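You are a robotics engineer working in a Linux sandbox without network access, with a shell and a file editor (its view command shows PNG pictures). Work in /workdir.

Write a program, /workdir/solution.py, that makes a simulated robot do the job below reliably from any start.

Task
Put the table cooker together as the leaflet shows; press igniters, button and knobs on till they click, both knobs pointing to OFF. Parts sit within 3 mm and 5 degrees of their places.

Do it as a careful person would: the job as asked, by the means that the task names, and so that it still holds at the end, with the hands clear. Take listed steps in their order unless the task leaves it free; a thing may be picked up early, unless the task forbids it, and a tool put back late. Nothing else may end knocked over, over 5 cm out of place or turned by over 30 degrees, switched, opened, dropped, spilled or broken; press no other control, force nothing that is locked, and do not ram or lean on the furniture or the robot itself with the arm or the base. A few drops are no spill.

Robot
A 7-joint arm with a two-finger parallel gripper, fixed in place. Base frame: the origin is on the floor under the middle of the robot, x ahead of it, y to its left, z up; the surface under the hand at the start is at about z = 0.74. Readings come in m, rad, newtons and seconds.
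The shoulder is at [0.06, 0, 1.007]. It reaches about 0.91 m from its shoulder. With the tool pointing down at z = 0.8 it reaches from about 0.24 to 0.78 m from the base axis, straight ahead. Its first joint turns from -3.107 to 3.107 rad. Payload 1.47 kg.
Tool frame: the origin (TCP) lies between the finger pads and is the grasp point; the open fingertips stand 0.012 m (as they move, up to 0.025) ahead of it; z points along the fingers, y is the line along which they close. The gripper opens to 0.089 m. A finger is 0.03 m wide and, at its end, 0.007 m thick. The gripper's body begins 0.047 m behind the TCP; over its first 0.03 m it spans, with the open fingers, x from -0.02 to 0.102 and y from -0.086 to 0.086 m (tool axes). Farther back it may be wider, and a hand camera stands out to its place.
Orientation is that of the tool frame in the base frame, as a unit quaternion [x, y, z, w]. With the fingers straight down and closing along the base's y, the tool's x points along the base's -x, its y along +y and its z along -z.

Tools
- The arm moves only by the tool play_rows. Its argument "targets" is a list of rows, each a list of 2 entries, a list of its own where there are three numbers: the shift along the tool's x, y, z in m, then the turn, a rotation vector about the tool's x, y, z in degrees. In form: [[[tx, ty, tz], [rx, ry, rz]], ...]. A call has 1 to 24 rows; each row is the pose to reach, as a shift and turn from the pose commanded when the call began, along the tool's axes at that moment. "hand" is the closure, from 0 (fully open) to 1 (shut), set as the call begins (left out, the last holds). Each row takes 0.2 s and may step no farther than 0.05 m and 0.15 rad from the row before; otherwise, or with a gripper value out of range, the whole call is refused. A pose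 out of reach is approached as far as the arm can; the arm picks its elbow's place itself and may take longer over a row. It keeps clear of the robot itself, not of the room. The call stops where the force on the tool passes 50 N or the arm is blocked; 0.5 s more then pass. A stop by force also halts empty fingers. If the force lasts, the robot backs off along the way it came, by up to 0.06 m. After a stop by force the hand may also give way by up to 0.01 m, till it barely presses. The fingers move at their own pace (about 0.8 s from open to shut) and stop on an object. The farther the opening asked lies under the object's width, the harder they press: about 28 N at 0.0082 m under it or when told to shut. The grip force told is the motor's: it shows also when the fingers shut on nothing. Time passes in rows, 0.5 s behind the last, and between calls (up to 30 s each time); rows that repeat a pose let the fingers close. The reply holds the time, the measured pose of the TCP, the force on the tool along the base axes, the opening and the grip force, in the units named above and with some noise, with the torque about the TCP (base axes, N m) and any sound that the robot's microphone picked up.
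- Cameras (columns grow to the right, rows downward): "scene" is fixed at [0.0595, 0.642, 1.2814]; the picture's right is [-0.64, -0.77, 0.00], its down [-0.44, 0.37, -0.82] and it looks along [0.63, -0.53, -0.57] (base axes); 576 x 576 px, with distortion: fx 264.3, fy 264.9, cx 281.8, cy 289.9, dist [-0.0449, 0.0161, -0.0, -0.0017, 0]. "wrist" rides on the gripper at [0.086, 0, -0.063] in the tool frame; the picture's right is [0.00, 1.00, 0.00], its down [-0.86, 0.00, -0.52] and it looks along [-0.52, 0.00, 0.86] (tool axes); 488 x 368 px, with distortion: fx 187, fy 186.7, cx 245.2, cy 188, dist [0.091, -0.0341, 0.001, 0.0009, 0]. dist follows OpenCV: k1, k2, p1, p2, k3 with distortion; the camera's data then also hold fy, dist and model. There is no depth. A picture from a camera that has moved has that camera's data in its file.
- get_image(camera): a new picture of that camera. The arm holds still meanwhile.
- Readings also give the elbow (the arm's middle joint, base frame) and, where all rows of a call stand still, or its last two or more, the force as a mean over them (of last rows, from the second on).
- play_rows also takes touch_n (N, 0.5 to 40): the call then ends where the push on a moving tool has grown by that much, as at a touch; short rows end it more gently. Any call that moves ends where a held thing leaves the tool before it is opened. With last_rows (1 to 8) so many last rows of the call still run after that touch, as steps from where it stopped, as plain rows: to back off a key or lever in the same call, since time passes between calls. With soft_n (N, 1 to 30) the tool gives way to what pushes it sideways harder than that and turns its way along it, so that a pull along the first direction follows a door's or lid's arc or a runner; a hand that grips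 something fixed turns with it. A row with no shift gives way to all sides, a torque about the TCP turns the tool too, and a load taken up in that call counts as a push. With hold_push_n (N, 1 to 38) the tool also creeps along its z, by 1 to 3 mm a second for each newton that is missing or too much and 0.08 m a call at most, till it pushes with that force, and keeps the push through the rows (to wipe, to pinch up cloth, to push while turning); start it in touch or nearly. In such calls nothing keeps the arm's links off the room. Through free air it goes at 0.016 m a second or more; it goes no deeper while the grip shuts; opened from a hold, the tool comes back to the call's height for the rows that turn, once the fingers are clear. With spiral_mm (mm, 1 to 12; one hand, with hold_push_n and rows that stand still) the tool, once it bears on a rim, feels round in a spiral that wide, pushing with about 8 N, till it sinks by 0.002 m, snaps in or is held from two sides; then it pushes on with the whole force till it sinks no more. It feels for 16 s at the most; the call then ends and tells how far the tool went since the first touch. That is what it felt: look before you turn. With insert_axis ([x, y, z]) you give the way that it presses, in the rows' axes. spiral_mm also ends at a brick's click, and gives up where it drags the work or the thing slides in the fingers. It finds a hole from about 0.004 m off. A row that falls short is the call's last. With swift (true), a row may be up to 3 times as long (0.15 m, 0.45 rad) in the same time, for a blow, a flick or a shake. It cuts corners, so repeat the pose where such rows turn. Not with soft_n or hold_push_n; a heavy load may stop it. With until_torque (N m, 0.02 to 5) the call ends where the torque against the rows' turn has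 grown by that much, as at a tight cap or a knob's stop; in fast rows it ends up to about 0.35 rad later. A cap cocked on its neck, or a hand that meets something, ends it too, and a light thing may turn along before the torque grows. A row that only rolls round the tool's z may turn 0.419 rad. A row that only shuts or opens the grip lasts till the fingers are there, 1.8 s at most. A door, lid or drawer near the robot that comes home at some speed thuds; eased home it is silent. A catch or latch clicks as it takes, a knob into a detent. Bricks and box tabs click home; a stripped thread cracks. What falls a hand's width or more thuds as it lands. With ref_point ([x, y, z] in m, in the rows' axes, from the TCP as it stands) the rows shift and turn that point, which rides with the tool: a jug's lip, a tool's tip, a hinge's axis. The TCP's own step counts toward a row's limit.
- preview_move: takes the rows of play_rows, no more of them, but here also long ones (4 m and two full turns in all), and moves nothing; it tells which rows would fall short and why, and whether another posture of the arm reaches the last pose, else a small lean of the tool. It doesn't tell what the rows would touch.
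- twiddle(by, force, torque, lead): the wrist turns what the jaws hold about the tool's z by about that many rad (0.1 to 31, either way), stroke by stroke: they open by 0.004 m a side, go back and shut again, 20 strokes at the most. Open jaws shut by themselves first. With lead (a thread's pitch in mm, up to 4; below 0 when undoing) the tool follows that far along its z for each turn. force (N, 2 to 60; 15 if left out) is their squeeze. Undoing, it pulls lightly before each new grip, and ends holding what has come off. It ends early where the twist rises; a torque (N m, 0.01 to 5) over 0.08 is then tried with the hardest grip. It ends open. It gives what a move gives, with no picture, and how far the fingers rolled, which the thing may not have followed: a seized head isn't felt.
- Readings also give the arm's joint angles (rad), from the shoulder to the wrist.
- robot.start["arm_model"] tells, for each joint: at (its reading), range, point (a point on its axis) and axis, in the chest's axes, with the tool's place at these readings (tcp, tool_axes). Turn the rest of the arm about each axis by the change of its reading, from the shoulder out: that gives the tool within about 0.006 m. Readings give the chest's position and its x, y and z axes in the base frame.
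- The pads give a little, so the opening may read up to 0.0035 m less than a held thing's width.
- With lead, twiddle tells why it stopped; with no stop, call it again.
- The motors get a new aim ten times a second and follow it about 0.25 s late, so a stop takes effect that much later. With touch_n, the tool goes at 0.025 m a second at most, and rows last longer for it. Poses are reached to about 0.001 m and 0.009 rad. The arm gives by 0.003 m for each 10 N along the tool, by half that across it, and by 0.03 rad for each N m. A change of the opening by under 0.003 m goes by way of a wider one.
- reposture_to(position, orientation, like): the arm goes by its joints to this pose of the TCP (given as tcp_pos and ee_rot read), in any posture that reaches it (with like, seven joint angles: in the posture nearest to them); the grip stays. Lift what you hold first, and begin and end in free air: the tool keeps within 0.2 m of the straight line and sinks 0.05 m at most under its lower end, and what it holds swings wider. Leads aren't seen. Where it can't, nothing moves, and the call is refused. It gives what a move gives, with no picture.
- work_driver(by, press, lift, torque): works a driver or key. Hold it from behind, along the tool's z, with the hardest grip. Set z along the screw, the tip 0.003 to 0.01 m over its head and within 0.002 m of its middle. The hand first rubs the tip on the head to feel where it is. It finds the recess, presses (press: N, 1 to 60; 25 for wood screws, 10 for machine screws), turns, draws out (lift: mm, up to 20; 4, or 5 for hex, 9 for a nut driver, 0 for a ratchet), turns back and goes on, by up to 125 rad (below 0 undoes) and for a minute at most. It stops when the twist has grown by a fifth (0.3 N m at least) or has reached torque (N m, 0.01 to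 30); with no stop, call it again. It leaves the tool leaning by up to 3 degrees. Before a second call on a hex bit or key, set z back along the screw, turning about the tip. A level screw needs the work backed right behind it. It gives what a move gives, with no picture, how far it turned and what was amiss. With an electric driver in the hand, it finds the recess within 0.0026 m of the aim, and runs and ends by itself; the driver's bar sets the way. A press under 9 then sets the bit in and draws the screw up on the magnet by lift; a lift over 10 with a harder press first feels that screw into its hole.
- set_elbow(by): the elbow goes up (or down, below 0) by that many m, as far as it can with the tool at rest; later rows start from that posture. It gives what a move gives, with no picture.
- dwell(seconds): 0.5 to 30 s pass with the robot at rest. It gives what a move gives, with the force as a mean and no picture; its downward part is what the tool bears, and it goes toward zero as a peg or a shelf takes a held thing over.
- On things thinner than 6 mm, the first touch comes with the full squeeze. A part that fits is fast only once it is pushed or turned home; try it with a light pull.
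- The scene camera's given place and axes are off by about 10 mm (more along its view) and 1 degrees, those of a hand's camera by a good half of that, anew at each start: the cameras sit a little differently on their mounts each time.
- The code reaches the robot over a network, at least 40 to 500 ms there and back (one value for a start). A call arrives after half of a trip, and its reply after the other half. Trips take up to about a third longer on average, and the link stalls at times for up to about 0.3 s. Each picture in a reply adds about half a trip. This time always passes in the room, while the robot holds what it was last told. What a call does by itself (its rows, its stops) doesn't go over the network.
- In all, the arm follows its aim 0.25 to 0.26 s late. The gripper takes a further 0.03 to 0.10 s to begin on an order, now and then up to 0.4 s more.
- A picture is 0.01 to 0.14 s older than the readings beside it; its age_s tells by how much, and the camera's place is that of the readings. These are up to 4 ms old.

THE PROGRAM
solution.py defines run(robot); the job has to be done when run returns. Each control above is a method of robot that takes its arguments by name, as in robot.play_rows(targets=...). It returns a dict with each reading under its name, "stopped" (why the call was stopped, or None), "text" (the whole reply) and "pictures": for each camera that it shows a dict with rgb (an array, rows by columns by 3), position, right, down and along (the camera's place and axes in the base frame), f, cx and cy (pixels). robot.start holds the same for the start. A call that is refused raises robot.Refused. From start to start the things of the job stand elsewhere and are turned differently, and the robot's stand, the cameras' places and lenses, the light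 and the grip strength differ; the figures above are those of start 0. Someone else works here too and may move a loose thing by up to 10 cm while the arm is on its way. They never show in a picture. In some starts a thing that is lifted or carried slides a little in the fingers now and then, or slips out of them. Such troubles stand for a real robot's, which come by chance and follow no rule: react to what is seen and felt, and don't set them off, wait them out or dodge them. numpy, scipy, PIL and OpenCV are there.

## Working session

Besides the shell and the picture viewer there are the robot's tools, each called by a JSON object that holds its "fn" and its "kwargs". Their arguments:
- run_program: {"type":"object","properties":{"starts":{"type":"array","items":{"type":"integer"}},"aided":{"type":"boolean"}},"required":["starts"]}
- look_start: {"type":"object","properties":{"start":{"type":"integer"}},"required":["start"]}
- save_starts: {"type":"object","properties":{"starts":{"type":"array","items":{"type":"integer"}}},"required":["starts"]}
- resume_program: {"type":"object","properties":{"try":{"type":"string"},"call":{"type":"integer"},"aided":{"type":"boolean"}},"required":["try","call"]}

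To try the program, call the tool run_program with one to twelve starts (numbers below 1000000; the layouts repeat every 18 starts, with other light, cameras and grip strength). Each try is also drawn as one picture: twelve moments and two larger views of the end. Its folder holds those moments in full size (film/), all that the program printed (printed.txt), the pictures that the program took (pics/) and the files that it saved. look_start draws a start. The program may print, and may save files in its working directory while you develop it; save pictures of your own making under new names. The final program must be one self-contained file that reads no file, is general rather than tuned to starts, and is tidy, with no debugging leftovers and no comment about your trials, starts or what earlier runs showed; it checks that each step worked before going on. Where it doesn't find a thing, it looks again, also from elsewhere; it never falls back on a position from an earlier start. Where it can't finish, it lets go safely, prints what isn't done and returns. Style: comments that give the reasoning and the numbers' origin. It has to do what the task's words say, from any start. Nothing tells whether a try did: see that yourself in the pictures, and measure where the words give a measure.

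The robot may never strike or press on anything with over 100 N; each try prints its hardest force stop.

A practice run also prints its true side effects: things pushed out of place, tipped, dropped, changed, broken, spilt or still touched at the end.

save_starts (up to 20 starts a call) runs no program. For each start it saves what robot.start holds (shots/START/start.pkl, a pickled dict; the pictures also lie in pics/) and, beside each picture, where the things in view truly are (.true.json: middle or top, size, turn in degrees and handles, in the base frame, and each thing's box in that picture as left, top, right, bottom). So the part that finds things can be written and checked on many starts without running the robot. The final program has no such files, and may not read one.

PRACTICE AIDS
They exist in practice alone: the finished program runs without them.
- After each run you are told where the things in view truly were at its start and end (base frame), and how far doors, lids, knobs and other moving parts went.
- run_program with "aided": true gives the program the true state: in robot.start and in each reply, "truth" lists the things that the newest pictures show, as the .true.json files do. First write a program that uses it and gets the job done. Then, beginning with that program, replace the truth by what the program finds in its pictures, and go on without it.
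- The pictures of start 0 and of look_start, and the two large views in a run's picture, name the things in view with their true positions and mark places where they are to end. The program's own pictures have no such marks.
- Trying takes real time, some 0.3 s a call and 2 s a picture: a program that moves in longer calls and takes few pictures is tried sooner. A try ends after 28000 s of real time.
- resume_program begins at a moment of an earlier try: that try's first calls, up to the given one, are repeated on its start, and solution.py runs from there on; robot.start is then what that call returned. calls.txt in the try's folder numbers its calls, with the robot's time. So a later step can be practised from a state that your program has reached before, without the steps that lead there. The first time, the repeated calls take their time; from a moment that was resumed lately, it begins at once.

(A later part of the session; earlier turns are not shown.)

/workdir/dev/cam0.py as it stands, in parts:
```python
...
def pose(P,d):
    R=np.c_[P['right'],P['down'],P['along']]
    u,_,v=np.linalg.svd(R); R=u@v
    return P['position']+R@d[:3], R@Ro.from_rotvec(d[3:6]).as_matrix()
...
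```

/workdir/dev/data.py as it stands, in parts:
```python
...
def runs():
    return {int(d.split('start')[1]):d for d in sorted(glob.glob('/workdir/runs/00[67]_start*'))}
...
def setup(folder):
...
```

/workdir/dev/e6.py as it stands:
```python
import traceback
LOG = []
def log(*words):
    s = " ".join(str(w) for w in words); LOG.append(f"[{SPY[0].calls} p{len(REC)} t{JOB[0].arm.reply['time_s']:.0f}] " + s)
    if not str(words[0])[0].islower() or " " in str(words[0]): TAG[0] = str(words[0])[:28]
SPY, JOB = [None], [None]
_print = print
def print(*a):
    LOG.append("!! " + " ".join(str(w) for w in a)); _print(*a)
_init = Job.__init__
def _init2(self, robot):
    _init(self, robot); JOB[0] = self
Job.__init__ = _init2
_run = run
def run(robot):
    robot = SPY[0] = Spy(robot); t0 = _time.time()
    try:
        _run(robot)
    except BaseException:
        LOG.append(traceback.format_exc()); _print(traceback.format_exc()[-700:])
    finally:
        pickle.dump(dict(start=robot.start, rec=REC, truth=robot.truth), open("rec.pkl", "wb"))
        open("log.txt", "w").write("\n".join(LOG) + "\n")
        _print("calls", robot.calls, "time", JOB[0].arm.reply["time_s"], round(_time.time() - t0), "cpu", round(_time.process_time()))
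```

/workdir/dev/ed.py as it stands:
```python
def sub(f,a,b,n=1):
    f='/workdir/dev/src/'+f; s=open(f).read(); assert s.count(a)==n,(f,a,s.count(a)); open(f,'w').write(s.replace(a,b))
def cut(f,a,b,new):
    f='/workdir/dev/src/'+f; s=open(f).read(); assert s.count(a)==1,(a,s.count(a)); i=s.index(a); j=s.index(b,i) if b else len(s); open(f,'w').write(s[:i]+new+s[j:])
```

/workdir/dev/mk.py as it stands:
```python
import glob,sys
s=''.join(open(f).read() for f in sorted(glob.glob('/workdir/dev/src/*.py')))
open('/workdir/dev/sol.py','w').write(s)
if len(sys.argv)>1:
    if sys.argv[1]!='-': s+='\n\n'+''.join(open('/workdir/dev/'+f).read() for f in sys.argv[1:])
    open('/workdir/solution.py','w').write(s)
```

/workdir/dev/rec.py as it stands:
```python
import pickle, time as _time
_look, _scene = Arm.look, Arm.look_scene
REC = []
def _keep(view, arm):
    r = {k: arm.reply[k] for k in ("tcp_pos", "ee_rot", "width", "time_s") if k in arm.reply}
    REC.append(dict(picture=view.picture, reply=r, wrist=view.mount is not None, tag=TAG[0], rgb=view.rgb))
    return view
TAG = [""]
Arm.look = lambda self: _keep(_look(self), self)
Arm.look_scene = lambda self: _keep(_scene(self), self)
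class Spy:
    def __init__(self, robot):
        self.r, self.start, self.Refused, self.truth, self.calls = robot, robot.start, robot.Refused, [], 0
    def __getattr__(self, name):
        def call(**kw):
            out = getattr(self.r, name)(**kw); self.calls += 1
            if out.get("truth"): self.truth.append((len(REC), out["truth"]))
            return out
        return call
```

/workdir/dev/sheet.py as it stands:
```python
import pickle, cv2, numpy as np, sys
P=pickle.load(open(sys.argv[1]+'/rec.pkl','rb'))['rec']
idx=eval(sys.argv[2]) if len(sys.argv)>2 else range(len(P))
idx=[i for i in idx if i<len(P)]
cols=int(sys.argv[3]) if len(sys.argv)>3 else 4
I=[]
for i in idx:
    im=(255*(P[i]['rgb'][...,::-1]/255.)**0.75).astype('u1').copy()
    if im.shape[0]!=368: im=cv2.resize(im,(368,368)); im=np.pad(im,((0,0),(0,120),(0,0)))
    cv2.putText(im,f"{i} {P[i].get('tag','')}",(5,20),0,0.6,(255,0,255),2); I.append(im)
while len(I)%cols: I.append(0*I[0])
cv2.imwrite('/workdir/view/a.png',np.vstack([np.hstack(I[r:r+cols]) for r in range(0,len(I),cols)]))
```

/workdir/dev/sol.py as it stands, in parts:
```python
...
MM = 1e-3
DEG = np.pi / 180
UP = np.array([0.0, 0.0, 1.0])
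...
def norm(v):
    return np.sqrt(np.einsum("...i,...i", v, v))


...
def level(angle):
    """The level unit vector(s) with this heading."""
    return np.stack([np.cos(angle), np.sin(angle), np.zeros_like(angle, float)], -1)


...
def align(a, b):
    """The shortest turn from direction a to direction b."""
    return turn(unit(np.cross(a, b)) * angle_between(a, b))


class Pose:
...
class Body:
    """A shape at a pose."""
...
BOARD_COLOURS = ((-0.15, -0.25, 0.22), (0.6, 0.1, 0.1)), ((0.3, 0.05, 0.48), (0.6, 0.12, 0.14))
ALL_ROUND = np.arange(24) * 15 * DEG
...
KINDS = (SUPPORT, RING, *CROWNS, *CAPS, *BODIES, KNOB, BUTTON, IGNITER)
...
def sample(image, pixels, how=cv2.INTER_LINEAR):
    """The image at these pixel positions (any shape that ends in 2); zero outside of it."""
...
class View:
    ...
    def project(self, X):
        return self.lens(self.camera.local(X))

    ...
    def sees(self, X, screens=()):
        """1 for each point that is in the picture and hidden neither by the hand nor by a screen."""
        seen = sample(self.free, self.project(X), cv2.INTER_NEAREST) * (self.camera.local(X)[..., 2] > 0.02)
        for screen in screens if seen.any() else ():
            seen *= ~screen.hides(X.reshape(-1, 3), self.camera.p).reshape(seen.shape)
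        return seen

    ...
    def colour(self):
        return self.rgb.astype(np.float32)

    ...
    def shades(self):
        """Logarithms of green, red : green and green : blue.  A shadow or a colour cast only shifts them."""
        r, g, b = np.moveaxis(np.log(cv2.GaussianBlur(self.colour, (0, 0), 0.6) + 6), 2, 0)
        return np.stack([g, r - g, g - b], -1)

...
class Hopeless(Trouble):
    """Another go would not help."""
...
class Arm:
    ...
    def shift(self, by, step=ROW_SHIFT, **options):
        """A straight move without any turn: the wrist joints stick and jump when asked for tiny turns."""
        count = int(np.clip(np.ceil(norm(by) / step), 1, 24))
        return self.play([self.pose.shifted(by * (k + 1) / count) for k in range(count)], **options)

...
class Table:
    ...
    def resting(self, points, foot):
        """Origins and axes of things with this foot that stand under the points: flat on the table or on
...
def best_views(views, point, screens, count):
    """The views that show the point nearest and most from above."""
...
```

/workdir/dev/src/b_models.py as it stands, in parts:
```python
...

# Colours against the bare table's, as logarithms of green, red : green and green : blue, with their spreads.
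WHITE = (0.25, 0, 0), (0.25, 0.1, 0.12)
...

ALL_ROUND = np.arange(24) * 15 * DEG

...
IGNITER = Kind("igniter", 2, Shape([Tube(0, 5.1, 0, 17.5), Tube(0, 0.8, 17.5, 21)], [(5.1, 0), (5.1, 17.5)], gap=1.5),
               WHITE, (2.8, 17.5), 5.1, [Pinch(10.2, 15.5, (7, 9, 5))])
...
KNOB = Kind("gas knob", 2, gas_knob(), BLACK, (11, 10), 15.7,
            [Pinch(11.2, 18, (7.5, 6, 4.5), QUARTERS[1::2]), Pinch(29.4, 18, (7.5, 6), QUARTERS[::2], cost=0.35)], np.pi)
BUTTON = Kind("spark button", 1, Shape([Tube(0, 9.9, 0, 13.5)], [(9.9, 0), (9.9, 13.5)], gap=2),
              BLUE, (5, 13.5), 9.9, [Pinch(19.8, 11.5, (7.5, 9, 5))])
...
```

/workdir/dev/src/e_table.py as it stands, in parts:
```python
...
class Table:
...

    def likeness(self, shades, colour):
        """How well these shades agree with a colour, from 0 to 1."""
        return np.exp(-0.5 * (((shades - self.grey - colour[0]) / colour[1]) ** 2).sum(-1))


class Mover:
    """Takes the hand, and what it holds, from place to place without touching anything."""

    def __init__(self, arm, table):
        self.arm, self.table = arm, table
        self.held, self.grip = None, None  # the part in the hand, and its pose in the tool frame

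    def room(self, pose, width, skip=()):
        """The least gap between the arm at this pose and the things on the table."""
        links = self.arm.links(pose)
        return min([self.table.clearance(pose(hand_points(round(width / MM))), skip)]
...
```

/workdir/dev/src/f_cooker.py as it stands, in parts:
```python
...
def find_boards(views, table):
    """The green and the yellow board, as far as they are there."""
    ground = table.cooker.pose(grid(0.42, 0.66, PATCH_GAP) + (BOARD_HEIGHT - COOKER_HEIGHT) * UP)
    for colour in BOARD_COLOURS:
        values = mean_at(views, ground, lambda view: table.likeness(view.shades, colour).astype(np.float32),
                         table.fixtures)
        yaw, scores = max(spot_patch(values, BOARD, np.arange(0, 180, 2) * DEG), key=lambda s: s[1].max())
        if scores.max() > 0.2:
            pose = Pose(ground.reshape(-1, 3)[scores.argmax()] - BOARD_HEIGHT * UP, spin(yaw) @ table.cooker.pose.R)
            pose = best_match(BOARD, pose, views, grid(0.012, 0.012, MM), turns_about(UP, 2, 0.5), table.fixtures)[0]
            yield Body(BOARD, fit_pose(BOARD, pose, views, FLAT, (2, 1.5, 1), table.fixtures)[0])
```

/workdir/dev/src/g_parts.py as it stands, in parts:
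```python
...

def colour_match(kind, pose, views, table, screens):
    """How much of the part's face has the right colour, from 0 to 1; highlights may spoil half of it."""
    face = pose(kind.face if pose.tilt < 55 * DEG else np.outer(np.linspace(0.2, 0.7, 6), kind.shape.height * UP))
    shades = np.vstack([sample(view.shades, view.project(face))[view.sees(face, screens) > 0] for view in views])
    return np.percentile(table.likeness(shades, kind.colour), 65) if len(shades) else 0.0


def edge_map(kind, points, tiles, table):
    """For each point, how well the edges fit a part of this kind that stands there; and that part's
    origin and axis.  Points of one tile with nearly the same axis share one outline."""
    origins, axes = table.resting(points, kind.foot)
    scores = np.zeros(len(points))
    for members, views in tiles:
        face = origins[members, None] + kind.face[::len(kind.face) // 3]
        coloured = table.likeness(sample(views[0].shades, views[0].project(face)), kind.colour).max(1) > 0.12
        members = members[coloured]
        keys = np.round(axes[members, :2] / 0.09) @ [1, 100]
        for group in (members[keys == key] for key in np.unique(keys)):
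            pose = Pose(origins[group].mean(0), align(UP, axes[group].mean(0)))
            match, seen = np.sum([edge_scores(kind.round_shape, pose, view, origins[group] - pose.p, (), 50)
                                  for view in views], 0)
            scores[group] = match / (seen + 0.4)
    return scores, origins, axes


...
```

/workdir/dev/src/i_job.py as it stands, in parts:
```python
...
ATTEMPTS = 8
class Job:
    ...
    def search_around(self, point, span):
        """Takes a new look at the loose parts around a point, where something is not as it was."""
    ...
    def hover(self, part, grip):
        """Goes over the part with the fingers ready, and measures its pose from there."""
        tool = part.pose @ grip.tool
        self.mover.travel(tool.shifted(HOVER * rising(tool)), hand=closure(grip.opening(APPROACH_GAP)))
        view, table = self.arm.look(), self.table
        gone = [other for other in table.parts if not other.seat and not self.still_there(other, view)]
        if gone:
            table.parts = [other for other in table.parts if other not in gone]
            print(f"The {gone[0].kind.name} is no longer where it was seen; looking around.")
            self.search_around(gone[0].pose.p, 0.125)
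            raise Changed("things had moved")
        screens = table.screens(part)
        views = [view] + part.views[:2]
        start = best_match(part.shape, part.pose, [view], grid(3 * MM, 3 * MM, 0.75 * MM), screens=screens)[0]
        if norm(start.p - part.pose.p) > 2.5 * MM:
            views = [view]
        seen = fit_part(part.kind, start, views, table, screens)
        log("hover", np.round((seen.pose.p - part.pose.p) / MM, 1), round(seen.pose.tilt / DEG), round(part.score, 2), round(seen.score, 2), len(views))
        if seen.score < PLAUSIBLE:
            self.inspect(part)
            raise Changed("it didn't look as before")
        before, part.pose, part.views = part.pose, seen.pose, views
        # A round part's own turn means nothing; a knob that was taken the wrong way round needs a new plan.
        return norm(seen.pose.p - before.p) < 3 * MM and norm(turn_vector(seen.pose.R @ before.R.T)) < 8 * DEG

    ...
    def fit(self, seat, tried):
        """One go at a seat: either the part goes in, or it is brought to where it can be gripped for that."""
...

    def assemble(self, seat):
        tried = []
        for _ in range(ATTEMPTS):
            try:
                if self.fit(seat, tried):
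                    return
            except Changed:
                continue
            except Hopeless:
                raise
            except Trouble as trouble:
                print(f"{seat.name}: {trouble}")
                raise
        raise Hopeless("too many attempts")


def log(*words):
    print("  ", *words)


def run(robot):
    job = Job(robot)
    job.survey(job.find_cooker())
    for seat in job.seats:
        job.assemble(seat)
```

{"fn": "run_program", "kwargs": {"starts": [0,10], "aided": true}}

```text
start 0: the program ran to its end; ended at 306 s after 128 calls; force stops 0; side effects: none; picture: runs/009_start0/film.png
truly, at the start (base frame, m): table cooker middle [0.555, 0.184, 0.774], turned -90.0 degrees; drip ring middle [0.637, 0.599, 0.754], turned 127.0 degrees; large burner body middle [0.753, 0.441, 0.753], turned 37.0 degrees; large flame crown middle [0.51, 0.428, 0.754], turned 52.0 degrees; large flame cap middle [0.369, 0.232, 0.746], turned 174.0 degrees; pan support middle [0.463, 0.567, 0.769], turned 97.0 degrees; drip ring middle [0.711, -0.159, 0.754], turned 173.0 degrees; small burner body middle [0.485, -0.141, 0.761], turned -30.0 degrees; small flame crown middle [0.365, -0.075, 0.753], turned 0.0 degrees; small flame cap middle [0.482, -0.033, 0.754], turned -180.0 degrees; pan support middle [0.495, -0.275, 0.765], turned 151.0 degrees; igniter middle [0.36, 0.165, 0.75], turned 179.0 degrees; gas knob middle [0.357, 0.407, 0.759], turned 166.0 degrees; igniter middle [0.406, 0.119, 0.75], turned -65.0 degrees; gas knob middle [0.359, 0.02, 0.751], turned 146.0 degrees; spark button middle [0.373, 0.091, 0.747], turned 6.0 degrees
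truly, at the end (base frame, m): table cooker middle [0.555, 0.184, 0.774], turned -90.0 degrees; drip ring middle [0.637, 0.599, 0.754], turned 127.0 degrees; large burner body middle [0.753, 0.441, 0.753], turned 37.0 degrees; large flame crown middle [0.51, 0.428, 0.754], turned 52.0 degrees; large flame cap middle [0.369, 0.232, 0.746], turned 174.0 degrees; pan support middle [0.463, 0.567, 0.769], turned 97.0 degrees; drip ring middle [0.711, -0.159, 0.754], turned 173.0 degrees; small flame crown middle [0.365, -0.075, 0.753], turned 0.0 degrees; small flame cap middle [0.482, -0.033, 0.754], turned -180.0 degrees; pan support middle [0.495, -0.275, 0.765], turned 151.0 degrees; gas knob middle [0.357, 0.407, 0.759], turned 166.0 degrees; igniter middle [0.406, 0.119, 0.75], turned -65.0 degrees; gas knob middle [0.359, 0.02, 0.751], turned 146.0 degrees; spark button middle [0.373, 0.091, 0.747], turned 6.0 degrees; yellow prep board middle [0.545, -0.131, 0.747], turned -90.0 degrees; green prep board middle [0.524, 0.511, 0.747], turned -91.0 degrees
No loose igniter is known; looking over the table again.
No loose igniter is known; looking over the table again.
No loose igniter is known; looking over the table again.
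Traceback (most recent call last):
  File "solution.py", line 1774, in run
    _run(robot)
    ~~~~^^^^^^^
  File "solution.py", line 1735, in run
    job.assemble(seat)
    ~~~~~~~~~~~~^^^^^^
  File "solution.py", line 1715, in assemble
    if self.fit(seat, tried):
       ~~~~~~~~^^^^^^^^^^^^^
  File "solution.py", line 1685, in fit
    part = self.locate(seat)
  File "solution.py", line 1508, in locate
    raise Hopeless(f"no loose {seat.kind.name} is to be found")
<run_path>.Hopeless: no loose igniter is to be found

calls 128 time 306.1 518 cpu 183

start 10: the program ran to its end; ended at 363 s after 207 calls; force stops 0; side effects: none; picture: runs/009_start10/film.png
truly, at the start (base frame, m): table cooker middle [0.455, 0.034, 0.774], turned -90.0 degrees; drip ring middle [0.591, 0.484, 0.753], turned 3.0 degrees; large burner body middle [0.447, 0.42, 0.761], turned 3.0 degrees; large flame crown middle [0.679, 0.363, 0.746], turned -98.0 degrees; large flame cap middle [0.287, 0.14, 0.746], turned -2.0 degrees; pan support middle [0.298, 0.427, 0.765], turned 109.0 degrees; drip ring middle [0.606, -0.354, 0.754], turned 89.0 degrees; small burner body middle [0.671, -0.247, 0.753], turned 13.0 degrees; small flame crown middle [0.284, -0.053, 0.746], turned 156.0 degrees; small flame cap middle [0.417, -0.196, 0.754], turned -90.0 degrees; pan support middle [0.383, -0.375, 0.769], turned -21.0 degrees; igniter middle [0.357, 0.242, 0.758], turned -10.0 degrees; gas knob middle [0.254, 0.222, 0.751], turned -64.0 degrees; gas knob middle [0.528, -0.248, 0.759], turned -66.0 degrees; spark button middle [0.325, -0.193, 0.755], turned -123.0 degrees; yellow prep board middle [0.445, -0.281, 0.747], turned -90.0 degrees
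truly, at the end (base frame, m): table cooker middle [0.455, 0.034, 0.774], turned -90.0 degrees; drip ring middle [0.469, 0.119, 0.795], turned -40.0 degrees; large burner body middle [0.47, 0.119, 0.799], turned -30.0 degrees; large flame crown middle [0.47, 0.119, 0.814], turned -84.0 degrees; large flame cap middle [0.287, 0.14, 0.746], turned -2.0 degrees; pan support middle [0.298, 0.427, 0.765], turned 109.0 degrees; drip ring middle [0.47, -0.052, 0.795], turned 120.0 degrees; small burner body middle [0.47, -0.05, 0.799], turned 28.0 degrees; small flame crown middle [0.284, 0.016, 0.746], turned 155.0 degrees; small flame cap middle [0.417, -0.196, 0.754], turned -90.0 degrees; pan support middle [0.383, -0.375, 0.769], turned -21.0 degrees; gas knob middle [0.254, 0.222, 0.751], turned -64.0 degrees; gas knob middle [0.528, -0.248, 0.759], turned -66.0 degrees; spark button middle [0.325, -0.193, 0.755], turned -123.0 degrees; yellow prep board middle [0.445, -0.281, 0.747], turned -90.0 degrees; green prep board middle [0.445, 0.349, 0.747], turned -90.0 degrees
small flame crown: the fingers closed to 0 mm instead of 44 mm
Traceback (most recent call last):
  File "solution.py", line 1774, in run
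    _run(robot)
    ~~~~^^^^^^^
  File "solution.py", line 1735, in run
    job.assemble(seat)
    ~~~~~~~~~~~~^^^^^^
  File "solution.py", line 1715, in assemble
    if self.fit(seat, tried):
       ~~~~~~~~^^^^^^^^^^^^^
  File "solution.py", line 1697, in fit
    self.pick(part, plan.grip)
    ~~~~~~~~~^^^^^^^^^^^^^^^^^
  File "solution.py", line 1578, in pick
    raise Trouble(f"the fingers closed to {found / MM:.0f} mm instead of {grip.width / MM:.0f} mm")
<run_path>.Trouble: the fingers closed to 0 mm instead of 44 mm

calls 207 time 363.0 546 cpu 76
```

```bash
cd /workdir/runs; cat 009_start0/log.txt | head -40; cat 009_start10/log.txt | head -90
```

```text
[40 p19 t99] left igniter direct R 0.4 tilt 0 lean 0 roll -0.0 -1.1
[42 p20 t102] hover [0. 0. 0.] 0 0.59 0.53 3
[47 p20 t109] grip 10.5 10.2 [-0.4 -0.2 -0. ] [-0.2, 0.5, -0.7]
[51 p21 t114] in hand [0.58 0.5 ] [-0.3  0.1 -0.1] [ 0.2  1.4 -0. ]
[51 p21 t114] cooker [-0.3  0.1  0. ] [[0.88 0.53]]
[56 p21 t119] over [-0.4  0.4  1.1] [-0.2 -0.1 -0. ]
[57 p21 t121] touch 8.8 drop 0.0 False
[58 p21 t125] spiral [-0.1 -1.5 -0.1] True stopped in row 4: it sank and bears again, or is held from t
[62 p22 t128] seated [-0.6 -0.1  0. ] [-0. -0. -0.] [0.73 0.73] 
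!! No loose igniter is known; looking over the table again.
!! No loose igniter is known; looking over the table again.
!! No loose igniter is known; looking over the table again.
Traceback (most recent call last):
  File "solution.py", line 1774, in run
    _run(robot)
    ~~~~^^^^^^^
  File "solution.py", line 1735, in run
    job.assemble(seat)
    ~~~~~~~~~~~~^^^^^^
  File "solution.py", line 1715, in assemble
    if self.fit(seat, tried):
       ~~~~~~~~^^^^^^^^^^^^^
  File "solution.py", line 1685, in fit
    part = self.locate(seat)
  File "solution.py", line 1508, in locate
    raise Hopeless(f"no loose {seat.kind.name} is to be found")
<run_path>.Hopeless: no loose igniter is to be found

[39 p17 t106] left igniter direct R 0.33 tilt 0 lean 0 roll -0.1 -1.3
[41 p18 t111] hover [-0.1  0.2  0. ] 0 0.67 0.64 3
[45 p18 t117] grip 10.3 10.2 [-0.1 -0.   0.1] [0.5, 0.2, 0.3]
[49 p19 t125] in hand [0.53 0.53] [-0.5 -0.2 -0.2] [-0.2 -0.2 -0. ]
[49 p19 t125] cooker [-0.3  0.3  0. ] [[0.88 0.51]]
[54 p19 t130] over [ 1.  -0.6 -0.5] [-0.1  0.  -0.1]
[55 p19 t132] touch 9.3 drop 0.0 False
[56 p19 t136] spiral [-1.  -0.6  0.1] True stopped in row 4: it sank and bears again, or is held from t
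[60 p20 t140] seated [-0.1  0.9  0. ] [-0. -0. -0.] [0.56 0.58] 
[64 p22 t146] right igniter direct R 0.43 tilt 0 lean 0 roll -0.6 1.4
[66 p23 t151] hover [-0.2 -0.   0. ] 0 0.55 0.39 3
[74 p23 t162] grip 10.3 10.2 [-0.3  0.6 -0.5] [0.2, 1.2, -0.7]
[79 p24 t172] in hand [0.61 0.58] [-0.8 -0.2 -0.3] [-0.2  0.3  0. ]
[79 p24 t172] cooker [0.5 0.1 0. ] [[0.84 0.51]]
[84 p24 t177] over [ 0.1 -0.6 -0.6] [-0.1  0.2 -0.2]
[85 p24 t179] touch 8.4 drop 0.0 False
[86 p24 t181] spiral [ 0.5  0.6 -0.4] True stopped in row 4: it sank and bears again, or is held from t
[90 p25 t185] seated [-0.5  0.3  0. ] [0. 0. 0.] [0.69 0.69] 
[90 p25 t185] left drip ring direct R 0.76 tilt 8 lean 10 roll -0.2 0.1
[92 p26 t193] hover [-0.5 -0.2  0.1] 8 0.52 0.51 2
[97 p26 t200] grip 24.1 25.5 [ 0.2 -0.1 -0.5] [0.6, -0.2, 0.0]
[101 p27 t206] in hand [0.88 0.9 ] [ 1.   0.2 -0.3] [-1.1 -1.4 -0.2]
[101 p27 t206] cooker [-1.1  0.1  0. ] [[0.7  0.39]]
[106 p27 t212] over [ 0.3  1.  -0.5] [-0.1  0.2 -0.2]
[107 p27 t214] touch 5.8 drop 6.0 False
[111 p28 t217] seated [-0.9 -1.5  0.1] [-1.   0.3 -0. ] [0.78 0.78] 
[111 p28 t217] right drip ring direct R 0.7 tilt 1 lean 0 roll 0.0 -0.0
[113 p29 t224] hover [0.3 0.3 0.7] 0 0.57 0.59 3
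[117 p29 t230] grip 25.8 25.5 [ 0.3 -0.1  0.4] [-0.5, 0.1, -0.3]
[121 p30 t236] in hand [0.86 0.87] [ 0.5  0.1 -0.3] [-0.5  0.1  0. ]
[121 p30 t236] cooker [-0.1 -0.1  0. ] [[0.8  0.45]]
[126 p30 t242] over [-0.2 -0.8 -0.4] [0.3 0.1 0.2]
[127 p30 t244] touch 5.9 drop 6.0 False
[131 p31 t248] seated [-1.  -0.8  0.1] [-0.3  0.7 -0. ] [0.82 0.81] 
[131 p31 t248] large burner body direct R 0.61 tilt 0 lean 0 roll 0.0 0.0
[133 p32 t253] hover [-0.1  0.   0.1] 0 0.6 0.59 3
[136 p32 t259] grip 40.8 41.8 [-0.4 -0.1 -0.5] [0.4, -0.8, 0.1]
[141 p33 t266] in hand [0.68 0.65] [ 0.5  0.  -0.7] [ 0.3 -0.2  0. ]
[141 p33 t266] cooker [-0.9  0.3  0. ] [[0.63 0.44]]
[146 p33 t272] over [ 0.3 -0.4 -0.3] [0.3 0.3 0.1]
[147 p33 t275] touch 3.6 drop 3.0 False
[151 p34 t279] seated [-0.6 -0.5  0. ] [-0.8  0.9 -0. ] [0.61 0.64] 
[151 p34 t279] small burner body direct R 0.72 tilt 0 lean 0 roll -0.1 -0.1
[153 p35 t283] hover [-0.4  0.7  0. ] 0 0.64 0.63 3
[161 p35 t294] grip 34.1 34.0 [-0.4  0.3  0.2] [0.2, 0.8, -0.1]
[165 p36 t300] in hand [0.65 0.64] [-1.1 -0.  -0.7] [-0.  -0.3 -0. ]
[165 p36 t300] cooker [0.2 0.1 0. ] [[0.93 0.41]]
[170 p36 t306] over [0.7 0.4 0.3] [-0.1 -0.1  0.2]
[171 p36 t310] touch 0.1 drop 0.0 False
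[175 p37 t314] seated [-0.1  0.8  0. ] [0.1 1.2 0. ] [0.6 0.6] 
[179 p39 t320] large flame crown direct R 0.77 tilt 0 lean 10 roll 0.6 0.0
[181 p40 t324] hover [-0.1  0.1  0.1] 0 0.37 0.36 3
[185 p40 t331] grip 55.0 55.8 [-0.2 -0.1 -0.4] [0.4, 0.1, -0.8]
[189 p41 t337] in hand [0.5  0.36] [-0.1 -0.  -0.7] [ 0.1 -1.4  0. ]
[189 p41 t337] cooker [-0.7  0.5  0. ] [[0.73 0.38]]
[193 p41 t341] over [-0.1 -0.1  0.4] [-0.  -0.   0.3]
[194 p41 t344] touch 1.7 drop 0.0 False
[199 p42 t349] seated [-1.3  0.3  0. ] [-1.3  2.  -0. ] [0.58 0.59] 
[199 p42 t349] small flame crown direct R 0.29 tilt 0 lean 0 roll 0.0 -0.1
[201 p43 t354] hover [ 0.4 -0.3  0. ] 0 0.6 0.61 3
[205 p43 t360] grip 0.0 43.8 [-0.6 -0.2  0. ] [-0.1, 0.7, 0.3]
!! small flame crown: the fingers closed to 0 mm instead of 44 mm
Traceback (most recent call last):
  File "solution.py", line 1774, in run
    _run(robot)
    ~~~~^^^^^^^
  File "solution.py", line 1735, in run
    job.assemble(seat)
    ~~~~~~~~~~~~^^^^^^
  File "solution.py", line 1715, in assemble
    if self.fit(seat, tried):
       ~~~~~~~~^^^^^^^^^^^^^
  File "solution.py", line 1697, in fit
    self.pick(part, plan.grip)
    ~~~~~~~~~^^^^^^^^^^^^^^^^^
  File "solution.py", line 1578, in pick
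    raise Trouble(f"the fingers closed to {found / MM:.0f} mm instead of {grip.width / MM:.0f} mm")
<run_path>.Trouble: the fingers closed to 0 mm instead of 44 mm
```

```bash
cd /workdir/dev; python3 sheet.py ../runs/009_start0 "range(9,21)" 4
```

```text
(no output)
```

View /workdir/view/a.png

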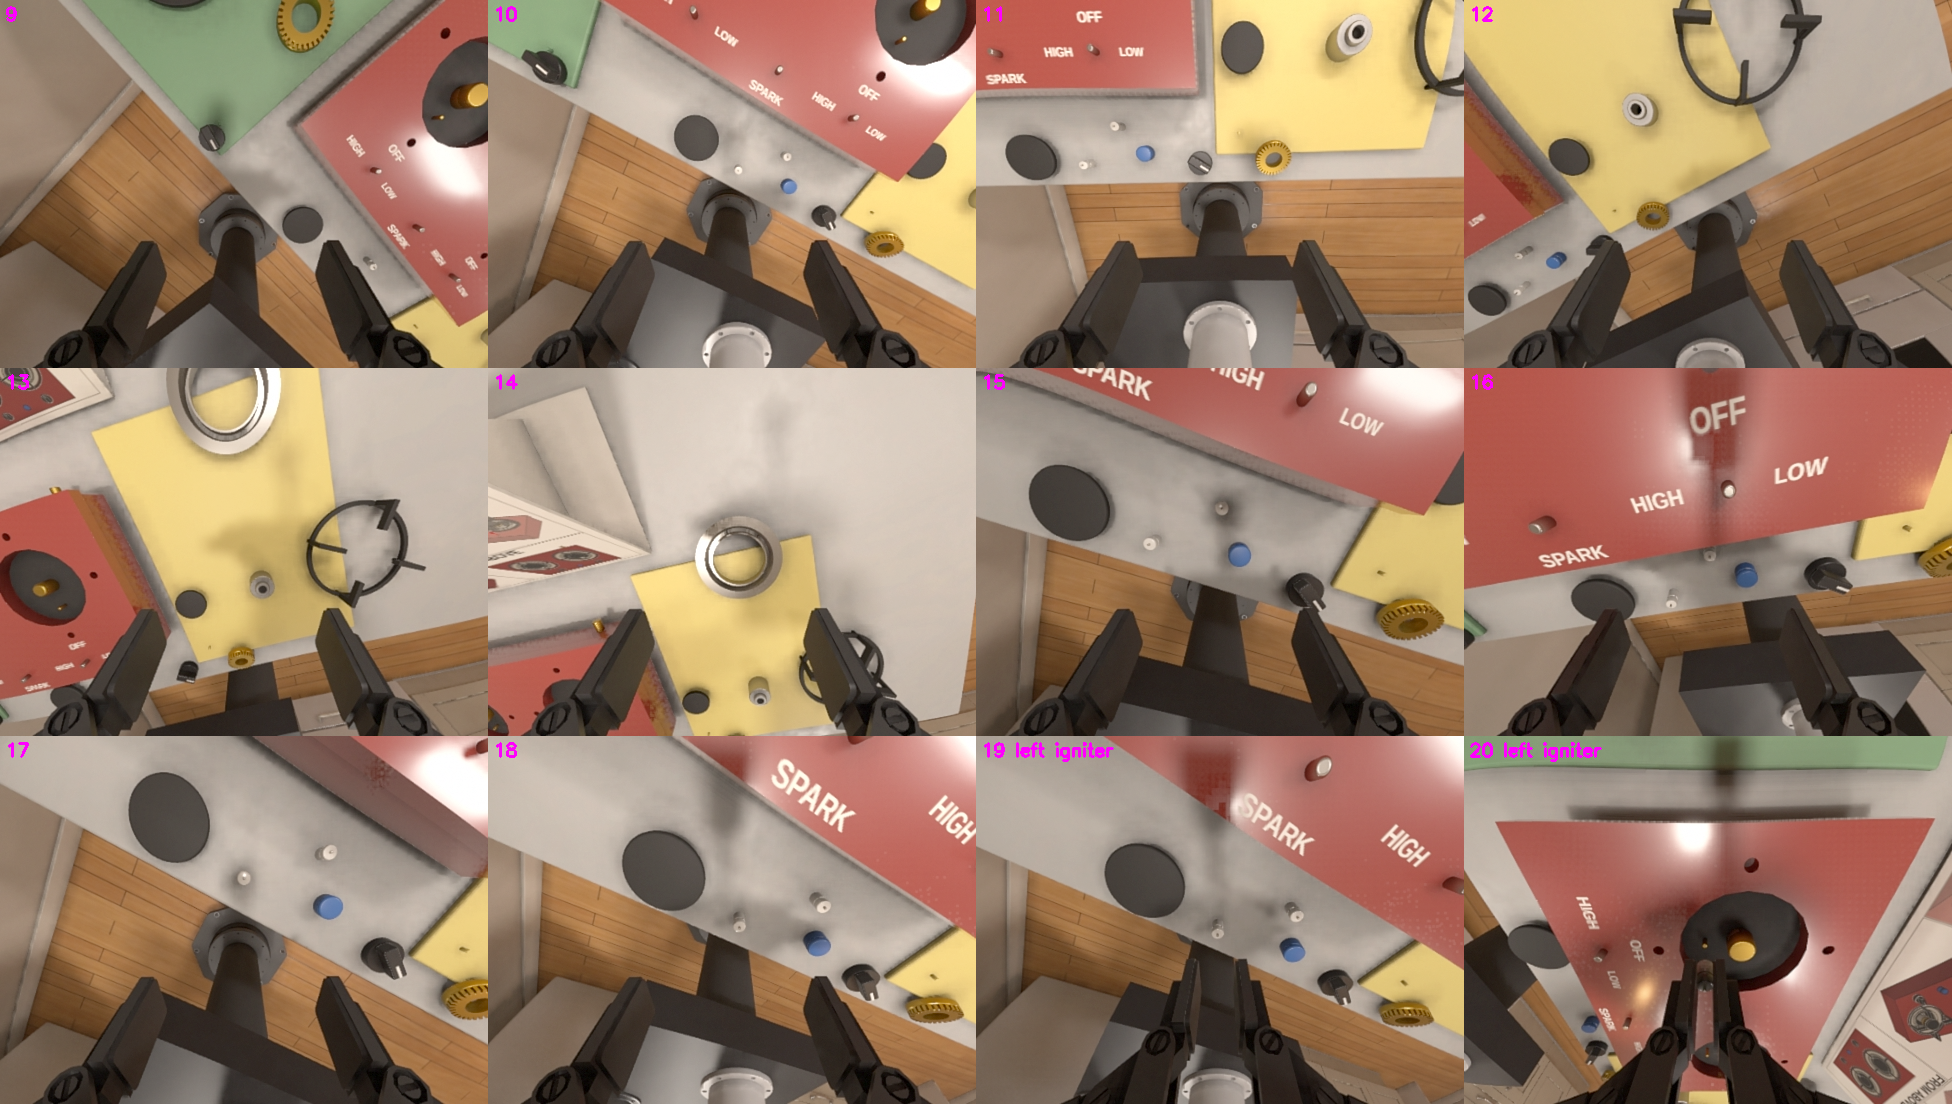

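```bash
cd /workdir/dev; python3 sheet.py ../runs/009_start10 "[30,33,34,38,39,40,41,42,43]" 3
```

```text
(no output)
```

View /workdir/view/a.png

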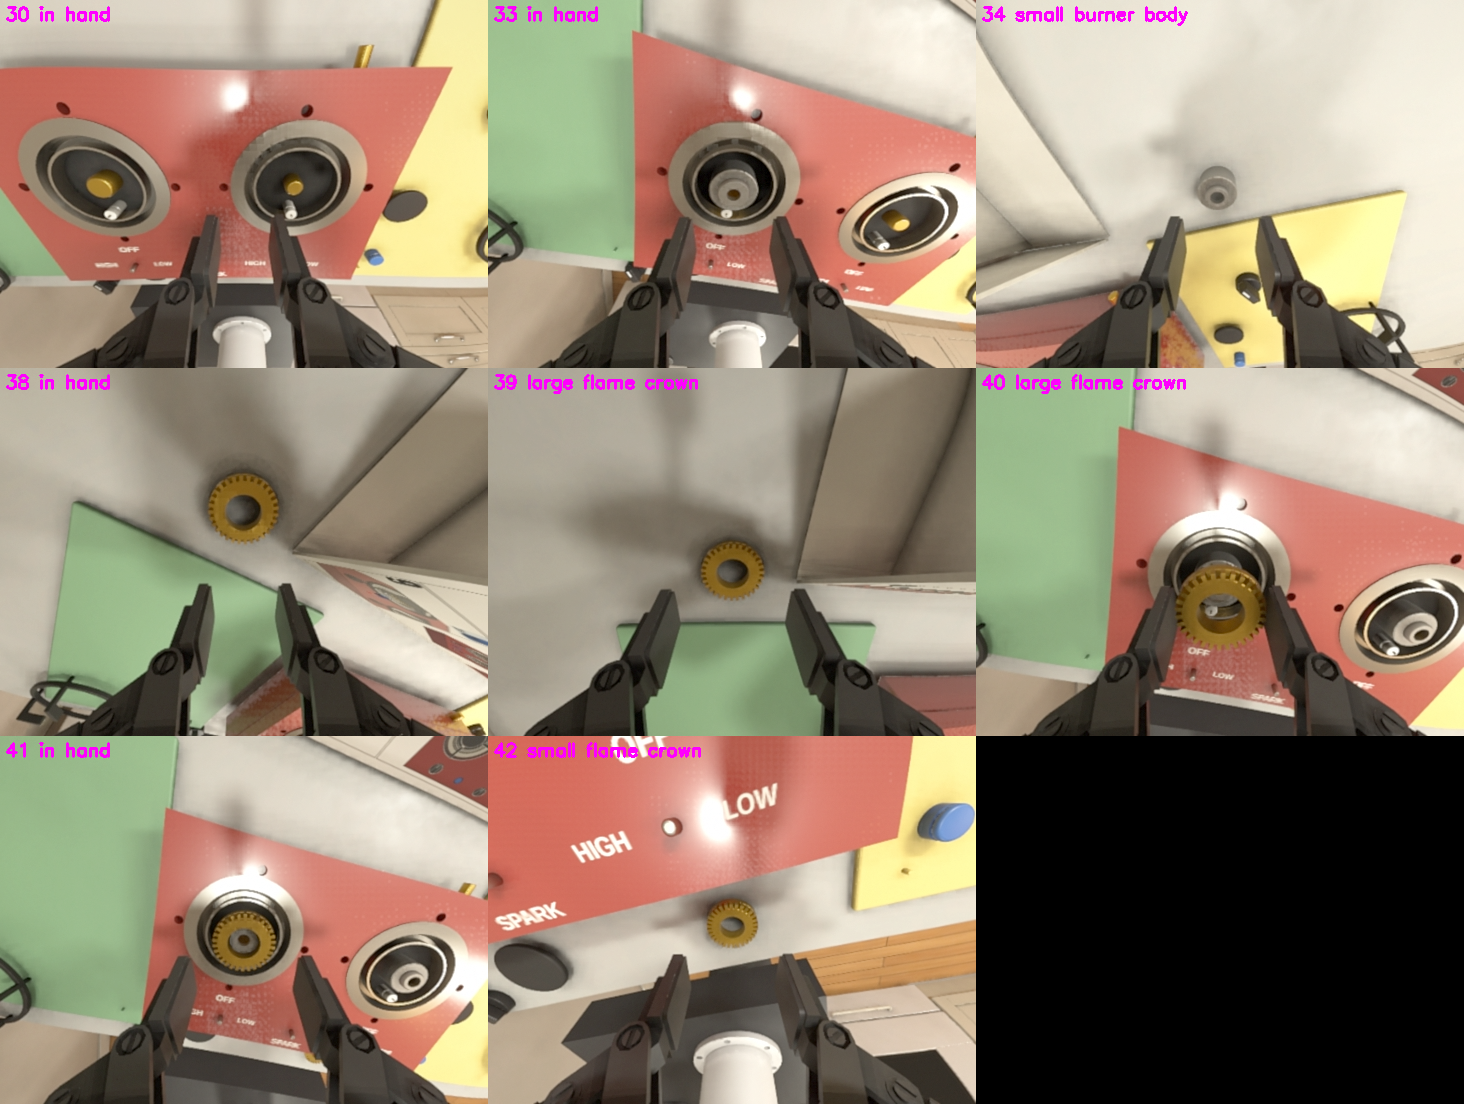

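```bash
cd /workdir/dev; cat > t9.py <<'EOF'
from data import *
from multiprocessing import Pool
K={k.name:k for k in KINDS}
def one(sf):
    s,f=sf; d,mount,views,table,T=setup(f); out=[]
    for x in T:
        if x['name'] not in K or x['tilt']>50: continue
        k=K[x['name']]
        o,a=table.resting(np.array([x['centre']]),k.foot); pose=Pose(o[0]-a[0]*[1,1,0]*k.shape.height/2,align(UP,a[0]))
        for v in best_views(views[:15],np.array(x['centre']),table.fixtures,3):
            face=pose(k.face); ok=v.sees(face,table.fixtures)>0
            ring=table.resting(pose.p+(k.shape.radius+5*MM)*level(ALL_ROUND),0)[0]
            ok2=v.sees(ring,table.fixtures+[Body(k.shape,pose)])>0
            if ok.sum()<3 or ok2.sum()<3: continue
            sh=np.median(sample(v.shades,v.project(face))[ok],0)-table.grey
            g=sample(v.shades,v.project(ring))[ok2]-table.grey
            cols=np.array([(0,0,0)]+[c[0] for c in BOARD_COLOURS])
            which=norm(g[:,None,1:]-cols[:,1:]).argmin(1)
            light=np.median(g[:,0]-cols[which,0])
            out.append((x['name'],s,*sh,light,np.bincount(which).argmax()))
    return out
if __name__=='__main__':
    cv2.setNumThreads(1)
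    R=sum(Pool(2).map(one,[x for x in runs().items() if x[0]!=11],1),[])
    for n in K:
        A=np.array([r[1:] for r in R if r[0]==n])
        f=lambda v:np.round(np.percentile(v,[2,10,50,90,98]),2)
        print(f'{n:18s}',len(A),'G',f(A[:,1]),'G-l',f(A[:,1]-A[:,4]),'rg',f(A[:,2]),'gb',f(A[:,3]))
    A=np.array([r[1:] for r in R])
    for w in range(3): print(w,np.round(np.percentile(A[A[:,5]==w,4],[2,10,50,90,98]),2))
EOF
export OMP_NUM_THREADS=1 OPENBLAS_NUM_THREADS=1; timeout 500 python3 t9.py
```

```text
pan support        54 G [-1.58 -1.49 -1.25 -1.04 -0.97] G-l [-1.27 -1.21 -0.93 -0.71 -0.63] rg [-0.03 -0.02  0.02  0.06  0.07] gb [0.01 0.03 0.06 0.16 0.23]
drip ring          50 G [-0.67 -0.57 -0.4   0.05  0.25] G-l [-0.46 -0.31 -0.04  0.37  0.46] rg [0.   0.02 0.07 0.1  0.11] gb [0.01 0.02 0.09 0.13 0.14]
large flame crown  30 G [-0.88 -0.76 -0.36  0.18  0.33] G-l [-0.45 -0.41 -0.12  0.38  0.47] rg [0.11 0.17 0.24 0.3  0.32] gb [0.7  0.81 0.96 1.11 1.18]
small flame crown  33 G [-0.62 -0.49 -0.19  0.35  0.45] G-l [-0.36 -0.29  0.06  0.45  0.54] rg [-0.    0.05  0.23  0.26  0.28] gb [0.41 0.58 0.9  1.03 1.09]
large flame cap    39 G [-1.66 -1.58 -1.25 -1.   -0.97] G-l [-1.24 -1.21 -0.98 -0.9  -0.8 ] rg [-0.01  0.    0.01  0.04  0.06] gb [-0.01 -0.    0.01  0.04  0.05]
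small flame cap    36 G [-1.28 -1.21 -1.06 -0.98 -0.89] G-l [-1.06 -0.97 -0.89 -0.74 -0.62] rg [0.   0.01 0.02 0.05 0.05] gb [-0.01 -0.01  0.01  0.02  0.03]
large burner body  33 G [-0.74 -0.54 -0.29  0.14  0.21] G-l [-0.29 -0.24  0.08  0.27  0.42] rg [-0.01 -0.01  0.01  0.04  0.06] gb [-0.01 -0.01  0.02  0.05  0.07]
small burner body  29 G [-0.5  -0.31 -0.04  0.24  0.27] G-l [-0.24 -0.15  0.13  0.42  0.54] rg [-0.03 -0.01  0.    0.02  0.04] gb [-0.04 -0.01  0.01  0.04  0.06]
gas knob           73 G [-1.83 -1.57 -1.26 -0.9  -0.6 ] G-l [-1.48 -1.3  -1.01 -0.76 -0.59] rg [-0.02 -0.    0.02  0.05  0.09] gb [-0.03 -0.02  0.01  0.05  0.09]
spark button       38 G [-0.79 -0.54 -0.31 -0.15 -0.11] G-l [-0.36 -0.32 -0.2   0.    0.07] rg [-0.48 -0.45 -0.36 -0.23 -0.21] gb [-0.51 -0.5  -0.47 -0.37 -0.35]
igniter            70 G [-0.19  0.07  0.25  0.34  0.41] G-l [0.2  0.25 0.33 0.47 0.51] rg [-0.07 -0.02  0.01  0.03  0.04] gb [-0.03 -0.01  0.01  0.03  0.07]
0 [-0.73 -0.48 -0.15  0.02  0.06]
1 [-0.73 -0.56 -0.2  -0.03  0.04]
2 [-0.54 -0.45 -0.23 -0.13 -0.09]
```

```bash
cd /workdir/dev; cat > /tmp/p1.py <<'EOF'
from ed import *
cut('b_models.py','# Colours against the bare','ALL_ROUND =','''# Colours against the bare table's in the same light, as logarithms of green, red : green and green : blue,
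# each with its spreads.
WHITE = (0.33, 0, 0), (0.2, 0.1, 0.12)
METAL = (0.05, 0.02, 0.03), (0.45, 0.1, 0.14)
BRASS = (0.03, 0.2, 0.87), (0.7, 0.2, 0.42)
BLACK = (-1.0, 0, 0.03), (0.4, 0.12, 0.2)
BLUE = (-0.2, -0.36, -0.45), (0.4, 0.2, 0.2)
BOARD_COLOURS = ((-0.15, -0.25, 0.22), (0.6, 0.1, 0.1)), ((0.3, 0.05, 0.48), (0.6, 0.12, 0.14))
GROUNDS = np.array([(0, 0, 0)] + [colour[0] for colour in BOARD_COLOURS])
LIGHT = -0.8, 0.15  # from deep in the hand's shadow to the brightest part of the table

''')
cut('e_table.py','    def likeness(self','\n\nclass Mover','''    def likeness(self, shades, colour, light=LIGHT):
        """How well these shades agree with a colour, from 0 to 1, in the light of this range that suits best."""
        off = shades - self.grey - colour[0]
        off[..., 0] -= np.clip(off[..., 0], *light)
        return np.exp(-0.5 * ((off / colour[1]) ** 2).sum(-1))

    def light(self, shades):
        """The range of the light in which these shades of the table or a board were seen."""
        off = shades[:, None] - self.grey - GROUNDS
        ground = off[norm(off[..., 1:]) < 0.12, 0]
        return np.clip(np.percentile(ground, (35, 65)), *LIGHT) if len(ground) > 4 else LIGHT
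''')
sub('f_cooker.py','table.likeness(view.shades, colour).astype','table.likeness(view.shades, colour, (0, 0)).astype')
cut('g_parts.py','def colour_match','def edge_map','''def colour_match(kind, pose, views, table, screens):
    """How much of the part's face has the right colour, from 0 to 1; highlights may spoil half of it.
    The ground around the part tells how deep a shadow lies on it."""
    face = pose(kind.face if pose.tilt < 55 * DEG else np.outer(np.linspace(0.2, 0.7, 6), kind.shape.height * UP))
    around = pose(kind.shape.height / 2 * UP) + (kind.shape.radius + 7 * MM) * level(ALL_ROUND)
    around[:, 2] = pose.p[2]
    matches = []
    for view in views:
        own, ground = (sample(view.shades, view.project(points))[view.sees(points, hiding) > 0]
                       for points, hiding in ((face, screens), (around, [*screens, Body(kind.shape, pose)])))
        matches += list(table.likeness(own, kind.colour, table.light(ground)))
    return np.percentile(matches, 65) if matches else 0.0


''')
cut('i_job.py','    def assemble(self, seat):','def log(','''    def recover(self, trouble):
        """Frees the hand after a step that went wrong."""
        part = self.mover.held
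        if part and isinstance(trouble, Lost):
            point = (self.arm.pose @ self.mover.grip).p
            log("lost at", np.round(point, 3), self.arm.width)
            self.mover.held = None
            self.table.parts.remove(part)
            self.arm.shift(0.03 * UP, hand=0)
            self.search_around(point, 0.125)
        elif part:
            raise trouble

    def assemble(self, seat):
        tried = []
        for _ in range(ATTEMPTS):
            try:
                if self.fit(seat, tried):
                    return
            except Hopeless:
                raise
            except Trouble as trouble:
                print(f"{seat.name}: {trouble}")
                self.recover(trouble)
        raise Hopeless("too many attempts")


''')
sub('i_job.py','''    for seat in job.seats:
        job.assemble(seat)''','''    for seat in job.seats:
        try:
            job.assemble(seat)
        except Hopeless as trouble:
            print(f"{seat.name}: {trouble}")
            if seat.kind not in (IGNITER, KNOB, BUTTON):
                raise''')
EOF
python3 /tmp/p1.py 2>&1 || PYTHONPATH=. python3 /tmp/p1.py; python3 mk.py; export OMP_NUM_THREADS=1 OPENBLAS_NUM_THREADS=1; timeout 550 python3 t6.py
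```

```text
Traceback (most recent call last):
  File "/tmp/p1.py", line 1, in <module>
    from ed import *
ModuleNotFoundError: No module named 'ed'
0 0+41s 2   FALSE small burner body 0.41 [235. 367.]; FALSE igniter 0.35 [  -6. -490.]; FALSE igniter 0.28 [ -87. -534.]
3 0+44s 2   small flame crown s0.35 e0.9 tilt0/0 yaw0; FALSE igniter 0.28 [-172.  492.]
1 0+38s 2   FALSE igniter 0.29 [-70. 493.]; FALSE igniter 0.28 [-96. 499.]
12 0+39s 2   FALSE small burner body 0.28 [282. 424.]; FALSE igniter 0.28 [ -52. -479.]
13 0+39s 2   FALSE igniter 0.31 [-82. 467.]
14 0+39s 2   igniter s0.37 e0.3 tilt0/0 yaw0
2 0+40s 2   FALSE igniter 0.27 [ -69. -183.]
4 0+39s 2   FALSE small burner body 0.36 [203. 354.]; FALSE igniter 0.28 [-141.  512.]
5 0+38s 2   small flame crown s0.59 e1.4 tilt8/0 yaw0; FALSE igniter 0.34 [ 182. -388.]
6 0+40s 2   igniter s0.61 e5.0 tilt0/88 yaw0
7 0+44s 2   FALSE igniter 0.28 [ -83. -461.]
8 0+40s 2   FALSE igniter 0.30 [   0. -454.]; FALSE igniter 0.28 [-105.  536.]
9 0+36s 2   FALSE igniter 0.36 [-124. -511.]; FALSE large burner body 0.30 [119. 454.]; FALSE igniter 0.28 [-66. 461.]
```

```bash
cd /workdir/dev; cat > /tmp/p1.py <<'EOF'
from ed import *
sub('i_job.py','''        if gone:
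            table.parts = [other for other in table.parts if other not in gone]
''','''        table.parts = [other for other in table.parts if other not in gone]
        gone = [other for other in gone if other.score > 0.42 or other is part]
        if gone:
''')
EOF
PYTHONPATH=. python3 /tmp/p1.py; python3 mk.py rec.py e6.py
```

```text
(no output)
```

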